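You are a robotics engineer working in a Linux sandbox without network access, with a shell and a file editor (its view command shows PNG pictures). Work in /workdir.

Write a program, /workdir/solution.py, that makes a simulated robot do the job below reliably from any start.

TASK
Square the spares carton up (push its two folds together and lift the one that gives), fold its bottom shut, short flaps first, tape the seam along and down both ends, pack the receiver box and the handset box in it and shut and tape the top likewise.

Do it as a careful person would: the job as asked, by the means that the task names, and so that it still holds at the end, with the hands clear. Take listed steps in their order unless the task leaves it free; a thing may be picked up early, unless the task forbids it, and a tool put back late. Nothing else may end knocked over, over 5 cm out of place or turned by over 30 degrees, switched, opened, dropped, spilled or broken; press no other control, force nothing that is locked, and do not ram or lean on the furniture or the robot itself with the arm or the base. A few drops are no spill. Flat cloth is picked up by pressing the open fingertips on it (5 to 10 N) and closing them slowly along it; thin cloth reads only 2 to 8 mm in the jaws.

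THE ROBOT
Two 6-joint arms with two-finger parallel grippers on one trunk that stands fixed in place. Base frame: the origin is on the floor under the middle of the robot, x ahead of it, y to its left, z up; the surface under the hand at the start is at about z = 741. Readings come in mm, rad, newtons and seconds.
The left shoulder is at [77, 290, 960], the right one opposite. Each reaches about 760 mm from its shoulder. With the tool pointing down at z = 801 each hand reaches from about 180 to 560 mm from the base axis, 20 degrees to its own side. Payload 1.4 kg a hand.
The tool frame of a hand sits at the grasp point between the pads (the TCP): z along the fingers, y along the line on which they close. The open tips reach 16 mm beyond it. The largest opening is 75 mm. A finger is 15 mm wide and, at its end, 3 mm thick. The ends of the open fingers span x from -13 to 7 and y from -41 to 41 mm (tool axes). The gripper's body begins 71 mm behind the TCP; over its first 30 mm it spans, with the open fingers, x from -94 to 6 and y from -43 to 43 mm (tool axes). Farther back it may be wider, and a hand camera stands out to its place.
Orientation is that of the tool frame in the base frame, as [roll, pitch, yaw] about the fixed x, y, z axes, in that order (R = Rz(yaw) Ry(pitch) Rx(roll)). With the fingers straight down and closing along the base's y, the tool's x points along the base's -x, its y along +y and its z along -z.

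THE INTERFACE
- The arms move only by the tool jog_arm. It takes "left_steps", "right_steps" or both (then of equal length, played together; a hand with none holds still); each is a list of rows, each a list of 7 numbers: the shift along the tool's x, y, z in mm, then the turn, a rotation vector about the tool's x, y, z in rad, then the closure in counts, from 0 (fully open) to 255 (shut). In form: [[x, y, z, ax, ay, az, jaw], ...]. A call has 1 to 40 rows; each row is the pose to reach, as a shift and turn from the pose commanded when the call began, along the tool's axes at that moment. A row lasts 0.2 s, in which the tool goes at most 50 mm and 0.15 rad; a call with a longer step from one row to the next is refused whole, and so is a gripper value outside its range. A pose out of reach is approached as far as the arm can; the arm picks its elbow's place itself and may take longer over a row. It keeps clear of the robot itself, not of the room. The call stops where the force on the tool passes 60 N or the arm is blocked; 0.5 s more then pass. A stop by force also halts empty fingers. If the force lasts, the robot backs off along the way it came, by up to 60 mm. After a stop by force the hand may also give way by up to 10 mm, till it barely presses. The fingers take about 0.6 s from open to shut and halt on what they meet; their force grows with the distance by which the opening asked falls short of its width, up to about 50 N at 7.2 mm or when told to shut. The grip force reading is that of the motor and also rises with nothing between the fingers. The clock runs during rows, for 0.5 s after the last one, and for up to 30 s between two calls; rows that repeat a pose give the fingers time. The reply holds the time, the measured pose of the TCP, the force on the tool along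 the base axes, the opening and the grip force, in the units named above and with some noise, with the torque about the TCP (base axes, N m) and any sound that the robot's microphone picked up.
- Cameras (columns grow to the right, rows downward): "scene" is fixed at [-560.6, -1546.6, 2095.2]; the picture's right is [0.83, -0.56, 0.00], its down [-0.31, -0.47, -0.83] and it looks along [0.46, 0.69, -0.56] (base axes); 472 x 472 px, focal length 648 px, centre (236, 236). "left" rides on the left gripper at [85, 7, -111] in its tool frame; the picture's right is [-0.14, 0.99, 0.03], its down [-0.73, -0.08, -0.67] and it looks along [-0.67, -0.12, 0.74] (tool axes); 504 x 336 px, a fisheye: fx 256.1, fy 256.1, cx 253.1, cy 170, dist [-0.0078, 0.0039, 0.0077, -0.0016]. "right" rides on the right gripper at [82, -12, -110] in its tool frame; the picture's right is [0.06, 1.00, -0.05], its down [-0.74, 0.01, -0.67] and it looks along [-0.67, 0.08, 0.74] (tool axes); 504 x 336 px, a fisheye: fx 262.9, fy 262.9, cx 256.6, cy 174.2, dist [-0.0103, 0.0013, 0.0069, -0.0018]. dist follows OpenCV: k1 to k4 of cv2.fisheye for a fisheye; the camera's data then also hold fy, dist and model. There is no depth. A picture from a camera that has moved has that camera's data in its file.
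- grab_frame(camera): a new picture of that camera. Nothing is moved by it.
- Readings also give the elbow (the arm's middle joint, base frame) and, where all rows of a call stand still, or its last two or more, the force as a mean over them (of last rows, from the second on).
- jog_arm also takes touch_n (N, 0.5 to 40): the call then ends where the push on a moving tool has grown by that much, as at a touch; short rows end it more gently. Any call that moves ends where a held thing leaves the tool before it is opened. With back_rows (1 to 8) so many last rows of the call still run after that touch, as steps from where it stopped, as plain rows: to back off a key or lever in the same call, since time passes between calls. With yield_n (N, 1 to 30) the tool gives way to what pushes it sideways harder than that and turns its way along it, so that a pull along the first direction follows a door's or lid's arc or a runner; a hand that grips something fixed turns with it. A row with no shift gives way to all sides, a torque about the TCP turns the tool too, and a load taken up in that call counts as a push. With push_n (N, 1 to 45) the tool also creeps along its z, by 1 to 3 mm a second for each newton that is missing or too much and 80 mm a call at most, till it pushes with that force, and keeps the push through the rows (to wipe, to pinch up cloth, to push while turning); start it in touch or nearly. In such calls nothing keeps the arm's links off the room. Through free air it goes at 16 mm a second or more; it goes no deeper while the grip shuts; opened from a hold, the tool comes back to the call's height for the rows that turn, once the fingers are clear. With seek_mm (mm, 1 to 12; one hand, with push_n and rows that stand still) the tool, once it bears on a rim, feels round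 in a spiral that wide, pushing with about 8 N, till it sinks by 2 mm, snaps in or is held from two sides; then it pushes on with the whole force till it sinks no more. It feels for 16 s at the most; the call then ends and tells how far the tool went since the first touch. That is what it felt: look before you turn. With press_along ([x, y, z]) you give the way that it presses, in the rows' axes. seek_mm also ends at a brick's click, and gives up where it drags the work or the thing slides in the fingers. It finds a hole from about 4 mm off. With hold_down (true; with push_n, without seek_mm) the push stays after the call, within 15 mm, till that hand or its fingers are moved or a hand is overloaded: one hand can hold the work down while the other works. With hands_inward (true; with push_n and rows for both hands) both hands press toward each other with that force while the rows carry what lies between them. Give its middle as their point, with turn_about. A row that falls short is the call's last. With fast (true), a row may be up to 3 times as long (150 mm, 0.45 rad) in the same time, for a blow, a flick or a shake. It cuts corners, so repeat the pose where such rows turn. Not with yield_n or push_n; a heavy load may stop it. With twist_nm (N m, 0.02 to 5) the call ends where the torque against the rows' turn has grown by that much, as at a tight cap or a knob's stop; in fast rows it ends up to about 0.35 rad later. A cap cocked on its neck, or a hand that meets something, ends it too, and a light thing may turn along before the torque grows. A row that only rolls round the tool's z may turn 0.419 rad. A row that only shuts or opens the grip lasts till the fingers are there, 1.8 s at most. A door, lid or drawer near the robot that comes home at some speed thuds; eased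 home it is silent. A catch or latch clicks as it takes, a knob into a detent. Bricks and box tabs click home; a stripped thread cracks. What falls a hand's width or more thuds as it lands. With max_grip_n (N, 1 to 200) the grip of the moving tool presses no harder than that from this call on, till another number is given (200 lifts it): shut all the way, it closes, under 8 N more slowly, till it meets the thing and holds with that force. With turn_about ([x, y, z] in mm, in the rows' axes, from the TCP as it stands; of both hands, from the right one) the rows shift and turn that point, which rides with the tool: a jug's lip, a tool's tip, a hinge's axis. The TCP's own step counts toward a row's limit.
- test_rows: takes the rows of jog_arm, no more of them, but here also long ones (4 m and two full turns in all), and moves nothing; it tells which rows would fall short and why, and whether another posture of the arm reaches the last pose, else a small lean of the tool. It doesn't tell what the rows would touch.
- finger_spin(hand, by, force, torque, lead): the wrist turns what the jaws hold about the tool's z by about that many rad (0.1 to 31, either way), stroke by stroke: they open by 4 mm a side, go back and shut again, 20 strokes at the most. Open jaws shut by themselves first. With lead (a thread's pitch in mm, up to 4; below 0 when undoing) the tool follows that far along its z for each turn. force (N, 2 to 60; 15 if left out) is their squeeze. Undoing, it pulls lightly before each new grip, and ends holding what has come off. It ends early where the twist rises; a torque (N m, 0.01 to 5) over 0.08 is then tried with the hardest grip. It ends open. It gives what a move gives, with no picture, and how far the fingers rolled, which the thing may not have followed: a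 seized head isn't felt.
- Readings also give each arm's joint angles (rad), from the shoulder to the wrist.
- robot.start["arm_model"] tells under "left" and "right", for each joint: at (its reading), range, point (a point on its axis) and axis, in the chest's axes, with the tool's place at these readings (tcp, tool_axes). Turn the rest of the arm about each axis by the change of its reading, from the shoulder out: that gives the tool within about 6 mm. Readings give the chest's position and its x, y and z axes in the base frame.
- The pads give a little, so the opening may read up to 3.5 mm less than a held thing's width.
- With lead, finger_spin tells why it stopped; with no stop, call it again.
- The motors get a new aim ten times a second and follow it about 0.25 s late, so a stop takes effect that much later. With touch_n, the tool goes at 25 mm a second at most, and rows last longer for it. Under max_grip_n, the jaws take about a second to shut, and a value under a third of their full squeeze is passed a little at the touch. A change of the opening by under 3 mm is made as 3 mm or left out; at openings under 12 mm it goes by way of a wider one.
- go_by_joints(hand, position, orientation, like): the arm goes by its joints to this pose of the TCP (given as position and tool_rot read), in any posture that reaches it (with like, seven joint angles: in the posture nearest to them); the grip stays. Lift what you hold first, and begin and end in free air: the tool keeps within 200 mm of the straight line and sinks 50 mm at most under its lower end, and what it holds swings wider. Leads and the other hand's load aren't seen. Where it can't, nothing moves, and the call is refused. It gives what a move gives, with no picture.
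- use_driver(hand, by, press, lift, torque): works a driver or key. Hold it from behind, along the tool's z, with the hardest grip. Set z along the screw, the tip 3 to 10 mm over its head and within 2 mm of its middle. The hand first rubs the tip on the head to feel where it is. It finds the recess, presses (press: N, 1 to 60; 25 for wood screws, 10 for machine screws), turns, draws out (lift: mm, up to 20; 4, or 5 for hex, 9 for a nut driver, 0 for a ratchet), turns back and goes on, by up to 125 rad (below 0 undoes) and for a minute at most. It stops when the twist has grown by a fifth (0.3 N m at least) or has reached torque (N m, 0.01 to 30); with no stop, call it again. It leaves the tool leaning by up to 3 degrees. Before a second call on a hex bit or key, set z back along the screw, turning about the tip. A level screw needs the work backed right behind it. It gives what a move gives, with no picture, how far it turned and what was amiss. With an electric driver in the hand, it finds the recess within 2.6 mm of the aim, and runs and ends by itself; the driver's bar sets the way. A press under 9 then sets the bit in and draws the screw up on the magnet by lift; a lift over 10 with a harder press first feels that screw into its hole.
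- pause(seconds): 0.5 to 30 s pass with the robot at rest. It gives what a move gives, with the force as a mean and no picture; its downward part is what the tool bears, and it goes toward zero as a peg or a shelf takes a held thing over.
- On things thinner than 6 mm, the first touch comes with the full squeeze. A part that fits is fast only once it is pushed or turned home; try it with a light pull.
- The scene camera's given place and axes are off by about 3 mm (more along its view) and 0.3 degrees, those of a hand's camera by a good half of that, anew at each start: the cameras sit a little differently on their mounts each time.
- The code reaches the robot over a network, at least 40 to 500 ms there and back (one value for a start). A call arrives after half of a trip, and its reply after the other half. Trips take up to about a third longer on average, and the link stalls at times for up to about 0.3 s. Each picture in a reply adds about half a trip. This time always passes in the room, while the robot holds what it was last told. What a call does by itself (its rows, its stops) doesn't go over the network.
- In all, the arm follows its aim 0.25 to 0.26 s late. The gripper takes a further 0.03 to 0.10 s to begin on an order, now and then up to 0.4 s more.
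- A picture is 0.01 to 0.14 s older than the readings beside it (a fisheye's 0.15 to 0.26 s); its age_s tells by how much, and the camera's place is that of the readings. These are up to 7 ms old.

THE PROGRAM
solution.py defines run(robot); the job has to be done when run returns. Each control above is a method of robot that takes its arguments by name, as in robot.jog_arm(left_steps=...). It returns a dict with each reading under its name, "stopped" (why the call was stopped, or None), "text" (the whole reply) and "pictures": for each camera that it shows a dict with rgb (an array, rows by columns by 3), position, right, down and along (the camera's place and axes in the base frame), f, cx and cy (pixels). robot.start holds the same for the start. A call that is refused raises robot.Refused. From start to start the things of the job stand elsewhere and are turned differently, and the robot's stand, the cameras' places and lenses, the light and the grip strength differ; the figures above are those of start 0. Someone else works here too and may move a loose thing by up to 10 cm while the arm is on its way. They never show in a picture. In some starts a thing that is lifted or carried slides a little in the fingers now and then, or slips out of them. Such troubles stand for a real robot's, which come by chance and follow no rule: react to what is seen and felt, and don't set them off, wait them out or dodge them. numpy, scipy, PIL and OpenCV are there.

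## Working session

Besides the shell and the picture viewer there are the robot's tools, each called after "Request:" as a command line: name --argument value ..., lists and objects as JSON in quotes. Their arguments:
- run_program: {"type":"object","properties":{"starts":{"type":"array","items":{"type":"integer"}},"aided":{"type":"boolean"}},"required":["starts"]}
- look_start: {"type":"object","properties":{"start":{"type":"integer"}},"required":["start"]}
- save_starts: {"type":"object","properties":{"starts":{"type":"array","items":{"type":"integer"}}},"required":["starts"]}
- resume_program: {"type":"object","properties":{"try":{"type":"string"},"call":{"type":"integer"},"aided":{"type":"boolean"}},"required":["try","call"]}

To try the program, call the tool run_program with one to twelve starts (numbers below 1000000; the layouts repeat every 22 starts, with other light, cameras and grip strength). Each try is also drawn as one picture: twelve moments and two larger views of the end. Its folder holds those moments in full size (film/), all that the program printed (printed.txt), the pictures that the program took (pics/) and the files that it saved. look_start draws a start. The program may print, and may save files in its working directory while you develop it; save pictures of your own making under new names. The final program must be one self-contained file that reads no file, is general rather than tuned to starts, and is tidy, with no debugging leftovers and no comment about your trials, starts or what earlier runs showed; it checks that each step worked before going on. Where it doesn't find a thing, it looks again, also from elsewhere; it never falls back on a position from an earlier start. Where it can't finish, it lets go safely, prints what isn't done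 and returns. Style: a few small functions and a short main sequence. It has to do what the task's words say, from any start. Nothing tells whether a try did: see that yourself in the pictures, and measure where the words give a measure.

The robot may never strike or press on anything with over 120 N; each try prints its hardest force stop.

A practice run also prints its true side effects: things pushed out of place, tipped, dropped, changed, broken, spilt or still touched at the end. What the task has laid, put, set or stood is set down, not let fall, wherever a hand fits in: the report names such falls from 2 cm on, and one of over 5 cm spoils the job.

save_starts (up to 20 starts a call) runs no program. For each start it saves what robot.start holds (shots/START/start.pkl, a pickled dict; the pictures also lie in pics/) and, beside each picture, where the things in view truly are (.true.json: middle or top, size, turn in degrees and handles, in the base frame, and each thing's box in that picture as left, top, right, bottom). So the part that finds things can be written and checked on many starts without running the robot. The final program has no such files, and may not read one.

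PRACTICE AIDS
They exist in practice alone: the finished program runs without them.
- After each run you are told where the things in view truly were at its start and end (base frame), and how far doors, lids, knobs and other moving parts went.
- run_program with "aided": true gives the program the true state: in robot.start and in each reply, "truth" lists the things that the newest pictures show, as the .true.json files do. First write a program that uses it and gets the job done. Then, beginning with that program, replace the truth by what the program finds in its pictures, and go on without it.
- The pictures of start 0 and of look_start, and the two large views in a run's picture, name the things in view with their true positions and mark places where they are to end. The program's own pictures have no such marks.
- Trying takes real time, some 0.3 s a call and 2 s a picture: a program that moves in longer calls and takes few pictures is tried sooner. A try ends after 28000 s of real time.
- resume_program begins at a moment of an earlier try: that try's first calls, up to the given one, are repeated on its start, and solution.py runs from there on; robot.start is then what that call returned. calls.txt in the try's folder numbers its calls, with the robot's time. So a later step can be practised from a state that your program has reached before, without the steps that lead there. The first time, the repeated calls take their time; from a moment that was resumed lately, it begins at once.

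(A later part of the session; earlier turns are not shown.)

Request:
run_program --starts '[25,21,47,50,60,64,67,70,74,78,81,85]' --aided true

```text
start 25: the program ran to its end; ended at 1105 s after 483 calls; force stops 0; side effects: none; picture: runs/091_start25/film.png
truly, at the start (base frame, mm): spares carton middle [496.0, -247.0, 746.0], turned -101.0 degrees; receiver box middle [484.0, -4.0, 762.0], turned -72.0 degrees; spares carton inside top [452.0, -239.0, 818.0], turned -101.0 degrees; handset box middle [613.0, 4.0, 759.0], turned 144.0 degrees; spares carton front bottom flap middle [411.0, -231.0, 746.0], turned to 0.0 degrees (shut 90.0, open 0.0); spares carton left bottom flap middle [421.0, -202.0, 752.0], turned to 0.0 degrees (shut 90.0, open 0.0); spares carton back bottom flap middle [385.0, -368.0, 755.0], turned to 0.0 degrees (shut 90.0, open 0.0); spares carton right bottom flap middle [383.0, -399.0, 748.0], turned to -0.0 degrees (shut 90.0, open 0.0); spares carton left wall middle [502.0, -217.0, 752.0], turned to 2.0 degrees (shut 90.0, open 0.0); spares carton back wall middle [470.0, -384.0, 755.0], turned to 178.0 degrees (shut 90.0, open 0.0); spares carton left top flap middle [583.0, -233.0, 752.0], turned to 0.0 degrees (shut 90.0, open 0.0); spares carton front top flap middle [581.0, -263.0, 746.0], turned to 0.0 degrees (shut 90.0, open 0.0); spares carton back top flap middle [555.0, -401.0, 755.0], turned to 0.0 degrees (shut 90.0, open 0.0)
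truly, at the end (base frame, mm): receiver box middle [676.0, 316.0, 762.0], turned 2.0 degrees; spares carton inside top [309.0, 2.0, 78.0], turned -126.0 degrees; handset box middle [503.0, 319.0, 759.0], turned -177.0 degrees
truly, parts that move: spares carton front bottom flap turns from 90 (shut) to 0 (open) degrees: 0 at the start, -9.3 to 90.4 on the way, 90.4 at the end; spares carton left bottom flap turns from 90 (shut) to 0 (open) degrees: 0 at the start, 0 to 134.8 on the way, 90.4 at the end; spares carton back bottom flap turns from 90 (shut) to 0 (open) degrees: 0 at the start, -8 to 90.4 on the way, 90.4 at the end; spares carton right bottom flap turns from 90 (shut) to 0 (open) degrees: -0 at the start, -0 to 152.3 on the way, 91.8 at the end; spares carton left wall turns from 90 (shut) to 0 (open) degrees: 2 at the start, 2 to 135 on the way, 89.3 at the end; spares carton back wall turns from 90 (shut) to 0 (open) degrees: 178 at the start, 45 to 178 on the way, 90.7 at the end; spares carton left top flap turns from 90 (shut) to 0 (open) degrees: 0 at the start, 0 to 5.1 on the way, 1.3 at the end; spares carton front top flap turns from 90 (shut) to 0 (open) degrees: 0 at the start, -4.9 to 3.9 on the way, 1.4 at the end

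start 21: the program ran to its end; ended at 975 s after 444 calls; force stops 0; side effects: none; picture: runs/091_start21/film.png
truly, at the start (base frame, mm): spares carton middle [469.0, -154.0, 746.0], turned -85.0 degrees; receiver box middle [401.0, 78.0, 762.0], turned -115.0 degrees; spares carton inside top [424.0, -158.0, 817.0], turned -85.0 degrees; handset box middle [555.0, 38.0, 759.0], turned 174.0 degrees; spares carton left bottom flap middle [384.0, -131.0, 752.0], turned to 0.0 degrees (shut 90.0, open 0.0); spares carton front bottom flap middle [383.0, -162.0, 746.0], turned to 0.0 degrees (shut 90.0, open 0.0); spares carton back bottom flap middle [395.0, -301.0, 754.0], turned to 0.0 degrees (shut 90.0, open 0.0); spares carton left wall middle [466.0, -124.0, 752.0], turned to 2.0 degrees (shut 90.0, open 0.0); spares carton right bottom flap middle [402.0, -331.0, 748.0], turned to -0.0 degrees (shut 90.0, open 0.0); spares carton back wall middle [481.0, -294.0, 754.0], turned to 178.0 degrees (shut 90.0, open 0.0); spares carton right wall middle [484.0, -324.0, 748.0], turned to 2.0 degrees (shut 90.0, open 0.0); spares carton left top flap middle [548.0, -117.0, 752.0], turned to 0.0 degrees (shut 90.0, open 0.0); spares carton front top flap middle [555.0, -147.0, 746.0], turned to 0.0 degrees (shut 90.0, open 0.0); spares carton back top flap middle [567.0, -286.0, 754.0], turned to 0.0 degrees (shut 90.0, open 0.0); spares carton right top flap middle [566.0, -316.0, 748.0], turned to -0.0 degrees (shut 90.0, open 0.0)
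truly, at the end (base frame, mm): spares carton middle [424.0, -157.0, 865.0], turned -34.0 degrees; receiver box middle [407.0, 349.0, 762.0], turned -178.0 degrees; spares carton inside top [464.0, -97.0, 910.0], turned -34.0 degrees; handset box middle [406.0, 435.0, 759.0], turned -178.0 degrees; spares carton front bottom flap middle [444.0, -127.0, 916.0], turned to 90.3 degrees (shut 90.0, open 0.0); spares carton front top flap middle [424.0, -157.0, 779.0], turned to 0.3 degrees (shut 90.0, open 0.0); spares carton right bottom flap middle [523.0, -134.0, 908.0], turned to 97.3 degrees (shut 90.0, open 0.0); spares carton left bottom flap middle [411.0, -64.0, 912.0], turned to 90.5 degrees (shut 90.0, open 0.0); spares carton right wall middle [552.0, -155.0, 865.0], turned to 87.3 degrees (shut 90.0, open 0.0); spares carton back bottom flap middle [489.0, -70.0, 916.0], turned to 90.4 degrees (shut 90.0, open 0.0); spares carton left wall middle [382.0, -42.0, 865.0], turned to 87.3 degrees (shut 90.0, open 0.0); spares carton right top flap middle [551.0, -155.0, 783.0], turned to -0.0 degrees (shut 90.0, open 0.0); spares carton left top flap middle [382.0, -43.0, 783.0], turned to 1.2 degrees (shut 90.0, open 0.0); spares carton back wall middle [509.0, -41.0, 865.0], turned to 92.7 degrees (shut 90.0, open 0.0); spares carton back top flap middle [509.0, -41.0, 779.0], turned to 0.1 degrees (shut 90.0, open 0.0)
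truly, parts that move: spares carton left bottom flap turns from 90 (shut) to 0 (open) degrees: 0 at the start, 0 to 149.1 on the way, 90.5 at the end; spares carton front bottom flap turns from 90 (shut) to 0 (open) degrees: 0 at the start, -1.3 to 90.4 on the way, 90.3 at the end; spares carton back bottom flap turns from 90 (shut) to 0 (open) degrees: 0 at the start, 0 to 90.4 on the way, 90.4 at the end; spares carton left wall turns from 90 (shut) to 0 (open) degrees: 2 at the start, 2 to 135 on the way, 87.3 at the end; spares carton right bottom flap turns from 90 (shut) to 0 (open) degrees: -0 at the start, -0 to 161 on the way, 97.3 at the end; spares carton back wall turns from 90 (shut) to 0 (open) degrees: 178 at the start, 45 to 178 on the way, 92.7 at the end; spares carton right wall turns from 90 (shut) to 0 (open) degrees: 2 at the start, 2 to 135 on the way, 87.3 at the end; spares carton left top flap turns from 90 (shut) to 0 (open) degrees: 0 at the start, 0 to 1.4 on the way, 1.2 at the end

start 47: the program ran to its end; ended at 1492 s after 599 calls; force stops 0; side effects: none; picture: runs/091_start47/film.png
truly, at the start (base frame, mm): spares carton middle [496.0, -247.0, 746.0], turned -101.0 degrees; receiver box middle [484.0, -4.0, 762.0], turned -72.0 degrees; spares carton inside top [452.0, -239.0, 818.0], turned -101.0 degrees; handset box middle [613.0, 4.0, 759.0], turned 144.0 degrees; spares carton back bottom flap middle [385.0, -368.0, 755.0], turned to 0.0 degrees (shut 90.0, open 0.0); spares carton front bottom flap middle [411.0, -231.0, 746.0], turned to 0.0 degrees (shut 90.0, open 0.0); spares carton left bottom flap middle [421.0, -202.0, 752.0], turned to 0.0 degrees (shut 90.0, open 0.0); spares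 carton back wall middle [470.0, -384.0, 755.0], turned to 178.0 degrees (shut 90.0, open 0.0); spares carton left wall middle [502.0, -217.0, 752.0], turned to 2.0 degrees (shut 90.0, open 0.0); spares carton back top flap middle [555.0, -401.0, 755.0], turned to 0.0 degrees (shut 90.0, open 0.0); spares carton front top flap middle [581.0, -263.0, 746.0], turned to 0.0 degrees (shut 90.0, open 0.0); spares carton left top flap middle [583.0, -233.0, 752.0], turned to 0.0 degrees (shut 90.0, open 0.0)
truly, at the end (base frame, mm): spares carton middle [516.0, -45.0, 797.0], turned -35.0 degrees; blue tape gun middle [596.0, -674.0, 773.0], turned -15.0 degrees
truly, parts that move: spares carton back bottom flap turns from 90 (shut) to 0 (open) degrees: 0 at the start, 0 to 90.4 on the way, 90.3 at the end; spares carton front bottom flap turns from 90 (shut) to 0 (open) degrees: 0 at the start, -1.1 to 90.4 on the way, 90 at the end; spares carton left bottom flap turns from 90 (shut) to 0 (open) degrees: 0 at the start, 0 to 152.5 on the way, 89.7 at the end; spares carton back wall turns from 90 (shut) to 0 (open) degrees: 178 at the start, 45 to 178 on the way, 88.9 at the end; spares carton left wall turns from 90 (shut) to 0 (open) degrees: 2 at the start, 2 to 135 on the way, 91.1 at the end; spares carton back top flap turns from 90 (shut) to 0 (open) degrees: 0 at the start, -0.7 to 90.6 on the way, 90.5 at the end; spares carton front top flap turns from 90 (shut) to 0 (open) degrees: 0 at the start, -1.7 to 90.5 on the way, 90.4 at the end; spares carton left top flap turns from 90 (shut) to 0 (open) degrees: 0 at the start, -63.9 to 155.5 on the way, 93.9 at the end

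start 50: the program ran to its end; ended at 919 s after 398 calls; force stops 0; side effects: sp carton front bottom is still touched; picture: runs/091_start50/film.png
truly, at the start (base frame, mm): spares carton middle [492.0, -257.0, 735.0], turned -92.0 degrees; receiver box middle [612.0, -33.0, 752.0], turned 74.0 degrees; spares carton inside top [448.0, -255.0, 807.0], turned -92.0 degrees; handset box middle [620.0, 138.0, 749.0], turned 0.0 degrees; spares carton right bottom flap middle [403.0, -423.0, 737.0], turned to -0.0 degrees (shut 90.0, open 0.0); spares carton back bottom flap middle [400.0, -393.0, 744.0], turned to 0.0 degrees (shut 90.0, open 0.0); spares carton right wall middle [485.0, -427.0, 737.0], turned to 2.0 degrees (shut 90.0, open 0.0); spares carton back wall middle [486.0, -396.0, 744.0], turned to 178.0 degrees (shut 90.0, open 0.0); spares carton front bottom flap middle [406.0, -253.0, 735.0], turned to 0.0 degrees (shut 90.0, open 0.0); spares carton left bottom flap middle [411.0, -223.0, 741.0], turned to 0.0 degrees (shut 90.0, open 0.0); spares carton right top flap middle [567.0, -430.0, 737.0], turned to -0.0 degrees (shut 90.0, open 0.0); spares carton back top flap middle [573.0, -400.0, 744.0], turned to 0.0 degrees (shut 90.0, open 0.0)
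truly, at the end (base frame, mm): spares carton middle [248.0, -21.0, 763.0], turned -90.0 degrees; receiver box middle [638.0, 352.0, 752.0], turned 3.0 degrees; handset box middle [479.0, 330.0, 749.0], turned 3.0 degrees
truly, parts that move: spares carton right bottom flap turns from 90 (shut) to 0 (open) degrees: -0 at the start, -0 to -0 on the way, -0 at the end; spares carton back bottom flap turns from 90 (shut) to 0 (open) degrees: 0 at the start, 0 to 0 on the way, 0 at the end; spares carton right wall turns from 90 (shut) to 0 (open) degrees: 2 at the start, 2 to 135 on the way, 80.3 at the end; spares carton back wall turns from 90 (shut) to 0 (open) degrees: 178 at the start, 45 to 178 on the way, 99.8 at the end; spares carton front bottom flap turns from 90 (shut) to 0 (open) degrees: 0 at the start, -1.2 to 3.5 on the way, 2.5 at the end; spares carton left bottom flap turns from 90 (shut) to 0 (open) degrees: 0 at the start, 0 to 1.6 on the way, 1.1 at the end; spares carton right top flap turns from 90 (shut) to 0 (open) degrees: -0 at the start, -0.1 to 0.7 on the way, 0.7 at the end; spares carton back top flap turns from 90 (shut) to 0 (open) degrees: 0 at the start, -0.8 to 5.7 on the way, 1.2 at the end

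start 60: the program ran to its end; ended at 1298 s after 433 calls; force stops 0; side effects: none; picture: runs/091_start60/film.png
truly, at the start (base frame, mm): spares carton middle [378.0, -114.0, 748.0], turned -26.0 degrees; receiver box middle [277.0, 82.0, 764.0], turned 80.0 degrees; spares carton inside top [359.0, -154.0, 819.0], turned -26.0 degrees; handset box middle [429.0, 195.0, 761.0], turned -11.0 degrees; spares carton left bottom flap middle [316.0, -176.0, 754.0], turned to 0.0 degrees (shut 90.0, open 0.0); spares carton left wall middle [351.0, -101.0, 754.0], turned to 2.0 degrees (shut 90.0, open 0.0); spares carton front bottom flap middle [341.0, -192.0, 748.0], turned to 0.0 degrees (shut 90.0, open 0.0); spares carton left top flap middle [387.0, -27.0, 754.0], turned to 0.0 degrees (shut 90.0, open 0.0); spares carton front top flap middle [416.0, -36.0, 748.0], turned to 0.0 degrees (shut 90.0, open 0.0); spares carton back bottom flap middle [467.0, -252.0, 756.0], turned to 0.0 degrees (shut 90.0, open 0.0); spares carton back wall middle [505.0, -175.0, 756.0], turned to 178.0 degrees (shut 90.0, open 0.0); spares carton back top flap middle [542.0, -97.0, 756.0], turned to 0.0 degrees (shut 90.0, open 0.0)
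truly, at the end (base frame, mm): spares carton middle [507.0, -35.0, 798.0], turned -37.0 degrees; blue tape gun middle [583.0, -514.0, 775.0], turned 47.0 degrees; spares carton right wall middle [547.0, -155.0, 798.0], turned to 88.6 degrees (shut 90.0, open 0.0); spares carton right top flap middle [518.0, -134.0, 844.0], turned to 91.2 degrees (shut 90.0, open 0.0); spares carton back wall middle [424.0, -153.0, 798.0], turned to 91.4 degrees (shut 90.0, open 0.0); spares carton back top flap middle [445.0, -124.0, 849.0], turned to 90.4 degrees (shut 90.0, open 0.0)
truly, parts that move: spares carton left bottom flap turns from 90 (shut) to 0 (open) degrees: 0 at the start, 0 to 149.8 on the way, 89.7 at the end; spares carton left wall turns from 90 (shut) to 0 (open) degrees: 2 at the start, 2 to 135 on the way, 88.6 at the end; spares carton front bottom flap turns from 90 (shut) to 0 (open) degrees: 0 at the start, -0.8 to 90.4 on the way, 90 at the end; spares carton left top flap turns from 90 (shut) to 0 (open) degrees: 0 at the start, -71.2 to 152.5 on the way, 92.2 at the end; spares carton front top flap turns from 90 (shut) to 0 (open) degrees: 0 at the start, -1.2 to 90.4 on the way, 90.4 at the end; spares carton back bottom flap turns from 90 (shut) to 0 (open) degrees: 0 at the start, 0 to 90.4 on the way, 90 at the end; spares carton back wall turns from 90 (shut) to 0 (open) degrees: 178 at the start, 45 to 178 on the way, 91.4 at the end; spares carton back top flap turns from 90 (shut) to 0 (open) degrees: 0 at the start, -1.3 to 90.5 on the way, 90.4 at the end

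start 64: the program ran to its end; ended at 1517 s after 599 calls; force stops 0; side effects: none; picture: runs/091_start64/film.png
truly, at the start (base frame, mm): spares carton middle [493.0, -108.0, 747.0], turned -78.0 degrees; receiver box middle [354.0, 100.0, 763.0], turned -170.0 degrees; spares carton inside top [449.0, -117.0, 819.0], turned -78.0 degrees; handset box middle [568.0, 137.0, 760.0], turned -28.0 degrees; spares carton back bottom flap middle [437.0, -263.0, 756.0], turned to 0.0 degrees (shut 90.0, open 0.0); spares carton front bottom flap middle [408.0, -126.0, 747.0], turned to 0.0 degrees (shut 90.0, open 0.0); spares carton left bottom flap middle [406.0, -95.0, 754.0], turned to 0.0 degrees (shut 90.0, open 0.0); spares carton back wall middle [521.0, -245.0, 756.0], turned to 178.0 degrees (shut 90.0, open 0.0); spares carton left wall middle [486.0, -79.0, 754.0], turned to 2.0 degrees (shut 90.0, open 0.0); spares carton back top flap middle [606.0, -227.0, 756.0], turned to 0.0 degrees (shut 90.0, open 0.0); spares carton front top flap middle [577.0, -90.0, 747.0], turned to 0.0 degrees (shut 90.0, open 0.0); spares carton left top flap middle [567.0, -62.0, 754.0], turned to 0.0 degrees (shut 90.0, open 0.0); blue tape gun middle [646.0, -397.0, 775.0], turned 20.0 degrees
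truly, at the end (base frame, mm): spares carton middle [505.0, -32.0, 798.0], turned -39.0 degrees; blue tape gun middle [649.0, -399.0, 775.0], turned 20.0 degrees; spares carton right wall middle [542.0, -154.0, 798.0], turned to 87.8 degrees (shut 90.0, open 0.0); spares carton right top flap middle [513.0, -132.0, 844.0], turned to 90.9 degrees (shut 90.0, open 0.0); spares carton back wall middle [419.0, -148.0, 798.0], turned to 92.2 degrees (shut 90.0, open 0.0); spares carton back top flap middle [441.0, -120.0, 849.0], turned to 90.3 degrees (shut 90.0, open 0.0); spares carton back bottom flap middle [441.0, -120.0, 747.0], turned to 90.0 degrees (shut 90.0, open 0.0); spares carton front top flap middle [483.0, -60.0, 848.0], turned to 90.4 degrees (shut 90.0, open 0.0); spares carton left top flap middle [411.0, -48.0, 843.0], turned to 92.8 degrees (shut 90.0, open 0.0)
truly, parts that move: spares carton back bottom flap turns from 90 (shut) to 0 (open) degrees: 0 at the start, 0 to 90.4 on the way, 90 at the end; spares carton front bottom flap turns from 90 (shut) to 0 (open) degrees: 0 at the start, -0.4 to 90.4 on the way, 90 at the end; spares carton left bottom flap turns from 90 (shut) to 0 (open) degrees: 0 at the start, 0 to 153.1 on the way, 89.7 at the end; spares carton back wall turns from 90 (shut) to 0 (open) degrees: 178 at the start, 45 to 178 on the way, 92.2 at the end; spares carton left wall turns from 90 (shut) to 0 (open) degrees: 2 at the start, 2 to 135 on the way, 87.8 at the end; spares carton back top flap turns from 90 (shut) to 0 (open) degrees: 0 at the start, -0.9 to 90.4 on the way, 90.3 at the end; spares carton front top flap turns from 90 (shut) to 0 (open) degrees: 0 at the start, -1 to 90.4 on the way, 90.4 at the end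; spares carton left top flap turns from 90 (shut) to 0 (open) degrees: 0 at the start, -77 to 153.7 on the way, 92.8 at the end

start 67: the program ran to its end; ended at 1178 s after 436 calls; force stops 0; side effects: none; picture: runs/091_start67/film.png
truly, at the start (base frame, mm): spares carton middle [530.0, -70.0, 750.0], turned -137.0 degrees; receiver box middle [657.0, 108.0, 766.0], turned 4.0 degrees; spares carton inside top [499.0, -37.0, 822.0], turned -137.0 degrees; handset box middle [475.0, 170.0, 763.0], turned 89.0 degrees; spares carton right top flap middle [462.0, -246.0, 753.0], turned to -0.0 degrees (shut 90.0, open 0.0); spares carton right wall middle [405.0, -186.0, 753.0], turned to 2.0 degrees (shut 90.0, open 0.0); spares carton back top flap middle [486.0, -228.0, 759.0], turned to 0.0 degrees (shut 90.0, open 0.0); spares carton back wall middle [427.0, -165.0, 759.0], turned to 178.0 degrees (shut 90.0, open 0.0); spares carton right bottom flap middle [349.0, -125.0, 753.0], turned to -0.0 degrees (shut 90.0, open 0.0); blue tape gun middle [627.0, -449.0, 777.0], turned -27.0 degrees; spares carton back bottom flap middle [369.0, -102.0, 759.0], turned to 0.0 degrees (shut 90.0, open 0.0)
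truly, at the end (base frame, mm): spares carton middle [504.0, -35.0, 801.0], turned -38.0 degrees; blue tape gun middle [623.0, -444.0, 777.0], turned -27.0 degrees; spares carton right wall middle [544.0, -156.0, 801.0], turned to 87.2 degrees (shut 90.0, open 0.0); spares carton right top flap middle [514.0, -135.0, 848.0], turned to 90.1 degrees (shut 90.0, open 0.0); spares carton back wall middle [422.0, -153.0, 801.0], turned to 92.8 degrees (shut 90.0, open 0.0); spares carton back top flap middle [443.0, -124.0, 851.0], turned to 90.3 degrees (shut 90.0, open 0.0); spares carton back bottom flap middle [443.0, -124.0, 750.0], turned to 90.0 degrees (shut 90.0, open 0.0); spares carton front top flap middle [482.0, -63.0, 851.0], turned to 90.4 degrees (shut 90.0, open 0.0); spares carton left top flap middle [411.0, -52.0, 847.0], turned to 91.7 degrees (shut 90.0, open 0.0); spares carton left wall middle [382.0, -32.0, 801.0], turned to 87.2 degrees (shut 90.0, open 0.0)
truly, parts that move: spares carton right top flap turns from 90 (shut) to 0 (open) degrees: -0 at the start, -71.1 to 143.4 on the way, 90.1 at the end; spares carton right wall turns from 90 (shut) to 0 (open) degrees: 2 at the start, 2 to 91 on the way, 87.2 at the end; spares carton back top flap turns from 90 (shut) to 0 (open) degrees: 0 at the start, -0.8 to 90.4 on the way, 90.3 at the end; spares carton back wall turns from 90 (shut) to 0 (open) degrees: 178 at the start, 45 to 178 on the way, 92.8 at the end; spares carton right bottom flap turns from 90 (shut) to 0 (open) degrees: -0 at the start, -0 to 154.8 on the way, 89.7 at the end; spares carton back bottom flap turns from 90 (shut) to 0 (open) degrees: 0 at the start, 0 to 90.4 on the way, 90 at the end; spares carton front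 top flap turns from 90 (shut) to 0 (open) degrees: 0 at the start, -0.5 to 90.4 on the way, 90.4 at the end; spares carton left bottom flap turns from 90 (shut) to 0 (open) degrees: 0 at the start, 0 to 150.6 on the way, 89.7 at the end

start 70: the program ran to its end; ended at 1544 s after 643 calls; force stops 1, the hardest at 67 N; side effects: none; picture: runs/091_start70/film.png
truly, at the start (base frame, mm): spares carton middle [360.0, -103.0, 738.0], turned -82.0 degrees; receiver box middle [351.0, 235.0, 753.0], turned -173.0 degrees; spares carton inside top [316.0, -109.0, 809.0], turned -82.0 degrees; handset box middle [502.0, 103.0, 750.0], turned 174.0 degrees; spares carton left bottom flap middle [274.0, -85.0, 744.0], turned to 0.0 degrees (shut 90.0, open 0.0); spares carton front bottom flap middle [275.0, -115.0, 738.0], turned to 0.0 degrees (shut 90.0, open 0.0); spares carton left wall middle [356.0, -73.0, 744.0], turned to 2.0 degrees (shut 90.0, open 0.0); spares carton back bottom flap middle [295.0, -254.0, 747.0], turned to 0.0 degrees (shut 90.0, open 0.0); spares carton back wall middle [381.0, -241.0, 747.0], turned to 178.0 degrees (shut 90.0, open 0.0); spares carton left top flap middle [437.0, -61.0, 744.0], turned to 0.0 degrees (shut 90.0, open 0.0); spares carton front top flap middle [445.0, -90.0, 738.0], turned to 0.0 degrees (shut 90.0, open 0.0); spares carton back top flap middle [466.0, -228.0, 747.0], turned to 0.0 degrees (shut 90.0, open 0.0)
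truly, at the end (base frame, mm): spares carton middle [395.0, 14.0, 788.0], turned -76.0 degrees; receiver box middle [303.0, -23.0, 760.0], turned 103.0 degrees; spares carton inside top [325.0, -3.0, 744.0], turned -76.0 degrees; handset box middle [364.0, -2.0, 757.0], turned 105.0 degrees; spares carton right top flap middle [349.0, -105.0, 870.0], turned to -9.4 degrees (shut 90.0, open 0.0); spares carton front top flap middle [395.0, 14.0, 875.0], turned to -0.1 degrees (shut 90.0, open 0.0); spares carton right wall middle [348.0, -100.0, 788.0], turned to 92.0 degrees (shut 90.0, open 0.0); spares carton left top flap middle [299.0, 104.0, 870.0], turned to -8.3 degrees (shut 90.0, open 0.0); carton leaflet middle [830.0, -139.0, 869.0], turned -70.0 degrees; spares carton back top flap middle [256.0, -14.0, 875.0], turned to 4.6 degrees (shut 90.0, open 0.0); spares carton right bottom flap middle [341.0, -65.0, 741.0], turned to 89.7 degrees (shut 90.0, open 0.0); spares carton left wall middle [300.0, 99.0, 788.0], turned to 92.0 degrees (shut 90.0, open 0.0); spares carton front bottom flap middle [360.0, 5.0, 738.0], turned to 90.0 degrees (shut 90.0, open 0.0); spares carton back wall middle [254.0, -15.0, 788.0], turned to 88.0 degrees (shut 90.0, open 0.0); blue tape gun middle [478.0, -546.0, 765.0], turned 48.0 degrees; spares carton left bottom flap middle [307.0, 64.0, 741.0], turned to 89.7 degrees (shut 90.0, open 0.0)
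truly, parts that move: spares carton left bottom flap turns from 90 (shut) to 0 (open) degrees: 0 at the start, 0 to 147.9 on the way, 89.7 at the end; spares carton front bottom flap turns from 90 (shut) to 0 (open) degrees: 0 at the start, -0.8 to 90.4 on the way, 90 at the end; spares carton left wall turns from 90 (shut) to 0 (open) degrees: 2 at the start, 2 to 135 on the way, 92 at the end; spares carton back bottom flap turns from 90 (shut) to 0 (open) degrees: 0 at the start, 0 to 90.4 on the way, 90 at the end; spares carton back wall turns from 90 (shut) to 0 (open) degrees: 178 at the start, 45 to 178 on the way, 88 at the end; spares carton left top flap turns from 90 (shut) to 0 (open) degrees: 0 at the start, -66.3 to 5.2 on the way, -8.3 at the end; spares carton front top flap turns from 90 (shut) to 0 (open) degrees: 0 at the start, -2.1 to 2.4 on the way, -0.1 at the end; spares carton back top flap turns from 90 (shut) to 0 (open) degrees: 0 at the start, -1 to 6.8 on the way, 4.6 at the end

start 74: the program ran to its end; ended at 1411 s after 576 calls; force stops 0; side effects: none; picture: runs/091_start74/film.png
truly, at the start (base frame, mm): spares carton middle [463.0, -204.0, 738.0], turned -98.0 degrees; receiver box middle [382.0, 45.0, 755.0], turned 90.0 degrees; spares carton inside top [419.0, -197.0, 809.0], turned -98.0 degrees; handset box middle [602.0, -14.0, 752.0], turned -68.0 degrees; spares carton front bottom flap middle [377.0, -191.0, 738.0], turned to 0.0 degrees (shut 90.0, open 0.0); spares carton back bottom flap middle [357.0, -330.0, 746.0], turned to 0.0 degrees (shut 90.0, open 0.0); spares carton left bottom flap middle [386.0, -162.0, 744.0], turned to 0.0 degrees (shut 90.0, open 0.0); spares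 carton back wall middle [442.0, -342.0, 746.0], turned to 178.0 degrees (shut 90.0, open 0.0); spares carton left wall middle [467.0, -174.0, 744.0], turned to 2.0 degrees (shut 90.0, open 0.0); spares carton front top flap middle [548.0, -217.0, 738.0], turned to 0.0 degrees (shut 90.0, open 0.0); spares carton left top flap middle [549.0, -186.0, 744.0], turned to 0.0 degrees (shut 90.0, open 0.0); spares carton back top flap middle [528.0, -355.0, 746.0], turned to 0.0 degrees (shut 90.0, open 0.0); blue tape gun middle [559.0, -583.0, 765.0], turned 40.0 degrees
truly, at the end (base frame, mm): spares carton middle [506.0, -35.0, 788.0], turned -36.0 degrees; blue tape gun middle [560.0, -585.0, 765.0], turned 41.0 degrees
truly, parts that move: spares carton front bottom flap turns from 90 (shut) to 0 (open) degrees: 0 at the start, -0.2 to 90.4 on the way, 90 at the end; spares carton back bottom flap turns from 90 (shut) to 0 (open) degrees: 0 at the start, 0 to 90.5 on the way, 90 at the end; spares carton left bottom flap turns from 90 (shut) to 0 (open) degrees: 0 at the start, 0 to 150 on the way, 89.7 at the end; spares carton back wall turns from 90 (shut) to 0 (open) degrees: 178 at the start, 45 to 178 on the way, 91.6 at the end; spares carton left wall turns from 90 (shut) to 0 (open) degrees: 2 at the start, 2 to 135 on the way, 88.4 at the end; spares carton front top flap turns from 90 (shut) to 0 (open) degrees: 0 at the start, -1.1 to 90.4 on the way, 90.4 at the end; spares carton left top flap turns from 90 (shut) to 0 (open) degrees: 0 at the start, -69.7 to 152.2 on the way, 92 at the end; spares carton back top flap turns from 90 (shut) to 0 (open) degrees: 0 at the start, -0.9 to 90.4 on the way, 90.4 at the end

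start 78: the program ran to its end; ended at 1196 s after 432 calls; force stops 0; side effects: none; picture: runs/091_start78/film.png
truly, at the start (base frame, mm): spares carton middle [524.0, -95.0, 732.0], turned -111.0 degrees; receiver box middle [343.0, 121.0, 747.0], turned 98.0 degrees; spares carton inside top [483.0, -78.0, 804.0], turned -111.0 degrees; handset box middle [472.0, 122.0, 745.0], turned 85.0 degrees; spares carton back bottom flap middle [393.0, -194.0, 741.0], turned to 0.0 degrees (shut 90.0, open 0.0); spares carton right bottom flap middle [386.0, -223.0, 735.0], turned to -0.0 degrees (shut 90.0, open 0.0); spares carton back wall middle [474.0, -225.0, 741.0], turned to 178.0 degrees (shut 90.0, open 0.0); spares carton front bottom flap middle [444.0, -63.0, 732.0], turned to 0.0 degrees (shut 90.0, open 0.0); spares carton left bottom flap middle [459.0, -37.0, 738.0], turned to 0.0 degrees (shut 90.0, open 0.0); spares carton back top flap middle [554.0, -256.0, 741.0], turned to 0.0 degrees (shut 90.0, open 0.0); spares carton left wall middle [535.0, -67.0, 738.0], turned to 2.0 degrees (shut 90.0, open 0.0); spares carton front top flap middle [605.0, -126.0, 732.0], turned to 0.0 degrees (shut 90.0, open 0.0); spares carton left top flap middle [612.0, -97.0, 738.0], turned to 0.0 degrees (shut 90.0, open 0.0); blue tape gun middle [518.0, -531.0, 759.0], turned 52.0 degrees
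truly, at the end (base frame, mm): spares carton middle [511.0, -37.0, 783.0], turned -38.0 degrees; blue tape gun middle [520.0, -528.0, 759.0], turned 53.0 degrees
truly, parts that move: spares carton back bottom flap turns from 90 (shut) to 0 (open) degrees: 0 at the start, 0 to 90.8 on the way, 90 at the end; spares carton right bottom flap turns from 90 (shut) to 0 (open) degrees: -0 at the start, -0 to 158.4 on the way, 89.7 at the end; spares carton back wall turns from 90 (shut) to 0 (open) degrees: 178 at the start, 45 to 178 on the way, 90.2 at the end; spares carton front bottom flap turns from 90 (shut) to 0 (open) degrees: 0 at the start, -0.8 to 90.8 on the way, 90 at the end; spares carton left bottom flap turns from 90 (shut) to 0 (open) degrees: 0 at the start, 0 to 152 on the way, 89.7 at the end; spares carton back top flap turns from 90 (shut) to 0 (open) degrees: 0 at the start, -1.8 to 90.6 on the way, 90.6 at the end; spares carton left wall turns from 90 (shut) to 0 (open) degrees: 2 at the start, 2 to 135 on the way, 89.8 at the end; spares carton front top flap turns from 90 (shut) to 0 (open) degrees: 0 at the start, -1.6 to 90.6 on the way, 90.6 at the end

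start 81: the program ran to its end; ended at 1722 s after 705 calls; force stops 3, the hardest at 67 N; side effects: sp carton left top is still touched; sp carton right top is still touched; picture: runs/091_start81/film.png
truly, at the start (base frame, mm): spares carton middle [449.0, -185.0, 737.0], turned -76.0 degrees; receiver box middle [375.0, 235.0, 754.0], turned 150.0 degrees; spares carton inside top [406.0, -196.0, 809.0], turned -76.0 degrees; handset box middle [457.0, 122.0, 751.0], turned 174.0 degrees; spares carton left bottom flap middle [362.0, -176.0, 743.0], turned to 0.0 degrees (shut 90.0, open 0.0); spares carton front bottom flap middle [365.0, -206.0, 737.0], turned to 0.0 degrees (shut 90.0, open 0.0); spares carton left wall middle [442.0, -156.0, 743.0], turned to 2.0 degrees (shut 90.0, open 0.0); spares carton back bottom flap middle [399.0, -342.0, 746.0], turned to 0.0 degrees (shut 90.0, open 0.0); spares carton back wall middle [483.0, -321.0, 746.0], turned to 178.0 degrees (shut 90.0, open 0.0); spares carton left top flap middle [522.0, -136.0, 743.0], turned to 0.0 degrees (shut 90.0, open 0.0); spares carton front top flap middle [533.0, -164.0, 737.0], turned to 0.0 degrees (shut 90.0, open 0.0); spares carton back top flap middle [567.0, -300.0, 746.0], turned to 0.0 degrees (shut 90.0, open 0.0)
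truly, at the end (base frame, mm): spares carton middle [358.0, 16.0, 795.0], turned -73.0 degrees; receiver box middle [279.0, -27.0, 762.0], turned 110.0 degrees; spares carton inside top [294.0, -6.0, 745.0], turned -73.0 degrees; handset box middle [335.0, -5.0, 763.0], turned 106.0 degrees; spares carton right top flap middle [313.0, -100.0, 874.0], turned to 2.7 degrees (shut 90.0, open 0.0); spares carton left top flap middle [252.0, 94.0, 869.0], turned to -1.9 degrees (shut 90.0, open 0.0); spares carton right wall middle [320.0, -101.0, 791.0], turned to 91.3 degrees (shut 90.0, open 0.0); spares carton left wall middle [259.0, 93.0, 787.0], turned to 91.3 degrees (shut 90.0, open 0.0); spares carton right bottom flap middle [314.0, -67.0, 744.0], turned to 89.8 degrees (shut 90.0, open 0.0); spares carton left bottom flap middle [273.0, 59.0, 741.0], turned to 89.8 degrees (shut 90.0, open 0.0); spares carton front top flap middle [352.0, 16.0, 881.0], turned to -0.1 degrees (shut 90.0, open 0.0); spares carton back top flap middle [217.0, -23.0, 870.0], turned to 4.5 degrees (shut 90.0, open 0.0); spares carton back wall middle [221.0, -24.0, 784.0], turned to 88.7 degrees (shut 90.0, open 0.0); spares carton front bottom flap middle [328.0, 5.0, 741.0], turned to 90.1 degrees (shut 90.0, open 0.0); spares carton back bottom flap middle [259.0, -13.0, 736.0], turned to 90.1 degrees (shut 90.0, open 0.0); blue tape gun middle [469.0, -544.0, 764.0], turned 47.0 degrees
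truly, parts that move: spares carton left bottom flap turns from 90 (shut) to 0 (open) degrees: 0 at the start, 0 to 152 on the way, 89.8 at the end; spares carton front bottom flap turns from 90 (shut) to 0 (open) degrees: 0 at the start, -0.7 to 90.5 on the way, 90.1 at the end; spares carton left wall turns from 90 (shut) to 0 (open) degrees: 2 at the start, 2 to 135 on the way, 91.3 at the end; spares carton back bottom flap turns from 90 (shut) to 0 (open) degrees: 0 at the start, 0 to 90.4 on the way, 90.1 at the end; spares carton back wall turns from 90 (shut) to 0 (open) degrees: 178 at the start, 45 to 178 on the way, 88.7 at the end; spares carton left top flap turns from 90 (shut) to 0 (open) degrees: 0 at the start, -70.8 to 5.1 on the way, -1.9 at the end; spares carton front top flap turns from 90 (shut) to 0 (open) degrees: 0 at the start, -3.9 to 4.9 on the way, -0.1 at the end; spares carton back top flap turns from 90 (shut) to 0 (open) degrees: 0 at the start, -1.1 to 8 on the way, 4.5 at the end

start 85: the program ran to its end; ended at 1251 s after 431 calls; force stops 0; side effects: none; picture: runs/091_start85/film.png
truly, at the start (base frame, mm): spares carton middle [430.0, 17.0, 743.0], turned -74.0 degrees; receiver box middle [424.0, 266.0, 758.0], turned -47.0 degrees; spares carton inside top [387.0, 5.0, 814.0], turned -74.0 degrees; handset box middle [661.0, 218.0, 755.0], turned 143.0 degrees; spares carton front bottom flap middle [347.0, -6.0, 743.0], turned to 0.0 degrees (shut 90.0, open 0.0); spares carton left bottom flap middle [343.0, 24.0, 749.0], turned to 0.0 degrees (shut 90.0, open 0.0); spares carton back bottom flap middle [385.0, -141.0, 751.0], turned to 0.0 degrees (shut 90.0, open 0.0); spares carton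 left wall middle [422.0, 46.0, 749.0], turned to 2.0 degrees (shut 90.0, open 0.0); spares carton back wall middle [468.0, -117.0, 751.0], turned to 178.0 degrees (shut 90.0, open 0.0); spares carton right wall middle [476.0, -147.0, 745.0], turned to 2.0 degrees (shut 90.0, open 0.0); spares carton left top flap middle [501.0, 69.0, 749.0], turned to 0.0 degrees (shut 90.0, open 0.0); spares carton front top flap middle [513.0, 41.0, 743.0], turned to 0.0 degrees (shut 90.0, open 0.0); spares carton back top flap middle [551.0, -94.0, 751.0], turned to 0.0 degrees (shut 90.0, open 0.0)
truly, at the end (base frame, mm): spares carton middle [509.0, -36.0, 793.0], turned -37.0 degrees; blue tape gun middle [505.0, -356.0, 770.0], turned 1.0 degrees; spares carton back wall middle [427.0, -154.0, 793.0], turned to 92.8 degrees (shut 90.0, open 0.0); spares carton back top flap middle [449.0, -126.0, 844.0], turned to 90.3 degrees (shut 90.0, open 0.0); spares carton right top flap middle [520.0, -136.0, 840.0], turned to 90.0 degrees (shut 90.0, open 0.0); spares carton right wall middle [549.0, -157.0, 793.0], turned to 87.2 degrees (shut 90.0, open 0.0); spares carton back bottom flap middle [449.0, -126.0, 743.0], turned to 90.0 degrees (shut 90.0, open 0.0); spares carton left top flap middle [417.0, -53.0, 839.0], turned to 91.5 degrees (shut 90.0, open 0.0); spares carton front top flap middle [488.0, -64.0, 844.0], turned to 90.3 degrees (shut 90.0, open 0.0); spares carton left wall middle [387.0, -33.0, 793.0], turned to 87.2 degrees (shut 90.0, open 0.0)
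truly, parts that move: spares carton front bottom flap turns from 90 (shut) to 0 (open) degrees: 0 at the start, -1 to 90.4 on the way, 90 at the end; spares carton left bottom flap turns from 90 (shut) to 0 (open) degrees: 0 at the start, 0 to 150.9 on the way, 89.7 at the end; spares carton back bottom flap turns from 90 (shut) to 0 (open) degrees: 0 at the start, 0 to 90.3 on the way, 90 at the end; spares carton left wall turns from 90 (shut) to 0 (open) degrees: 2 at the start, 2 to 135 on the way, 87.2 at the end; spares carton back wall turns from 90 (shut) to 0 (open) degrees: 178 at the start, 45 to 178 on the way, 92.8 at the end; spares carton right wall turns from 90 (shut) to 0 (open) degrees: 2 at the start, 2 to 135 on the way, 87.2 at the end; spares carton left top flap turns from 90 (shut) to 0 (open) degrees: 0 at the start, -74.4 to 151.3 on the way, 91.5 at the end; spares carton front top flap turns from 90 (shut) to 0 (open) degrees: 0 at the start, -0.1 to 90.3 on the way, 90.3 at the end
```

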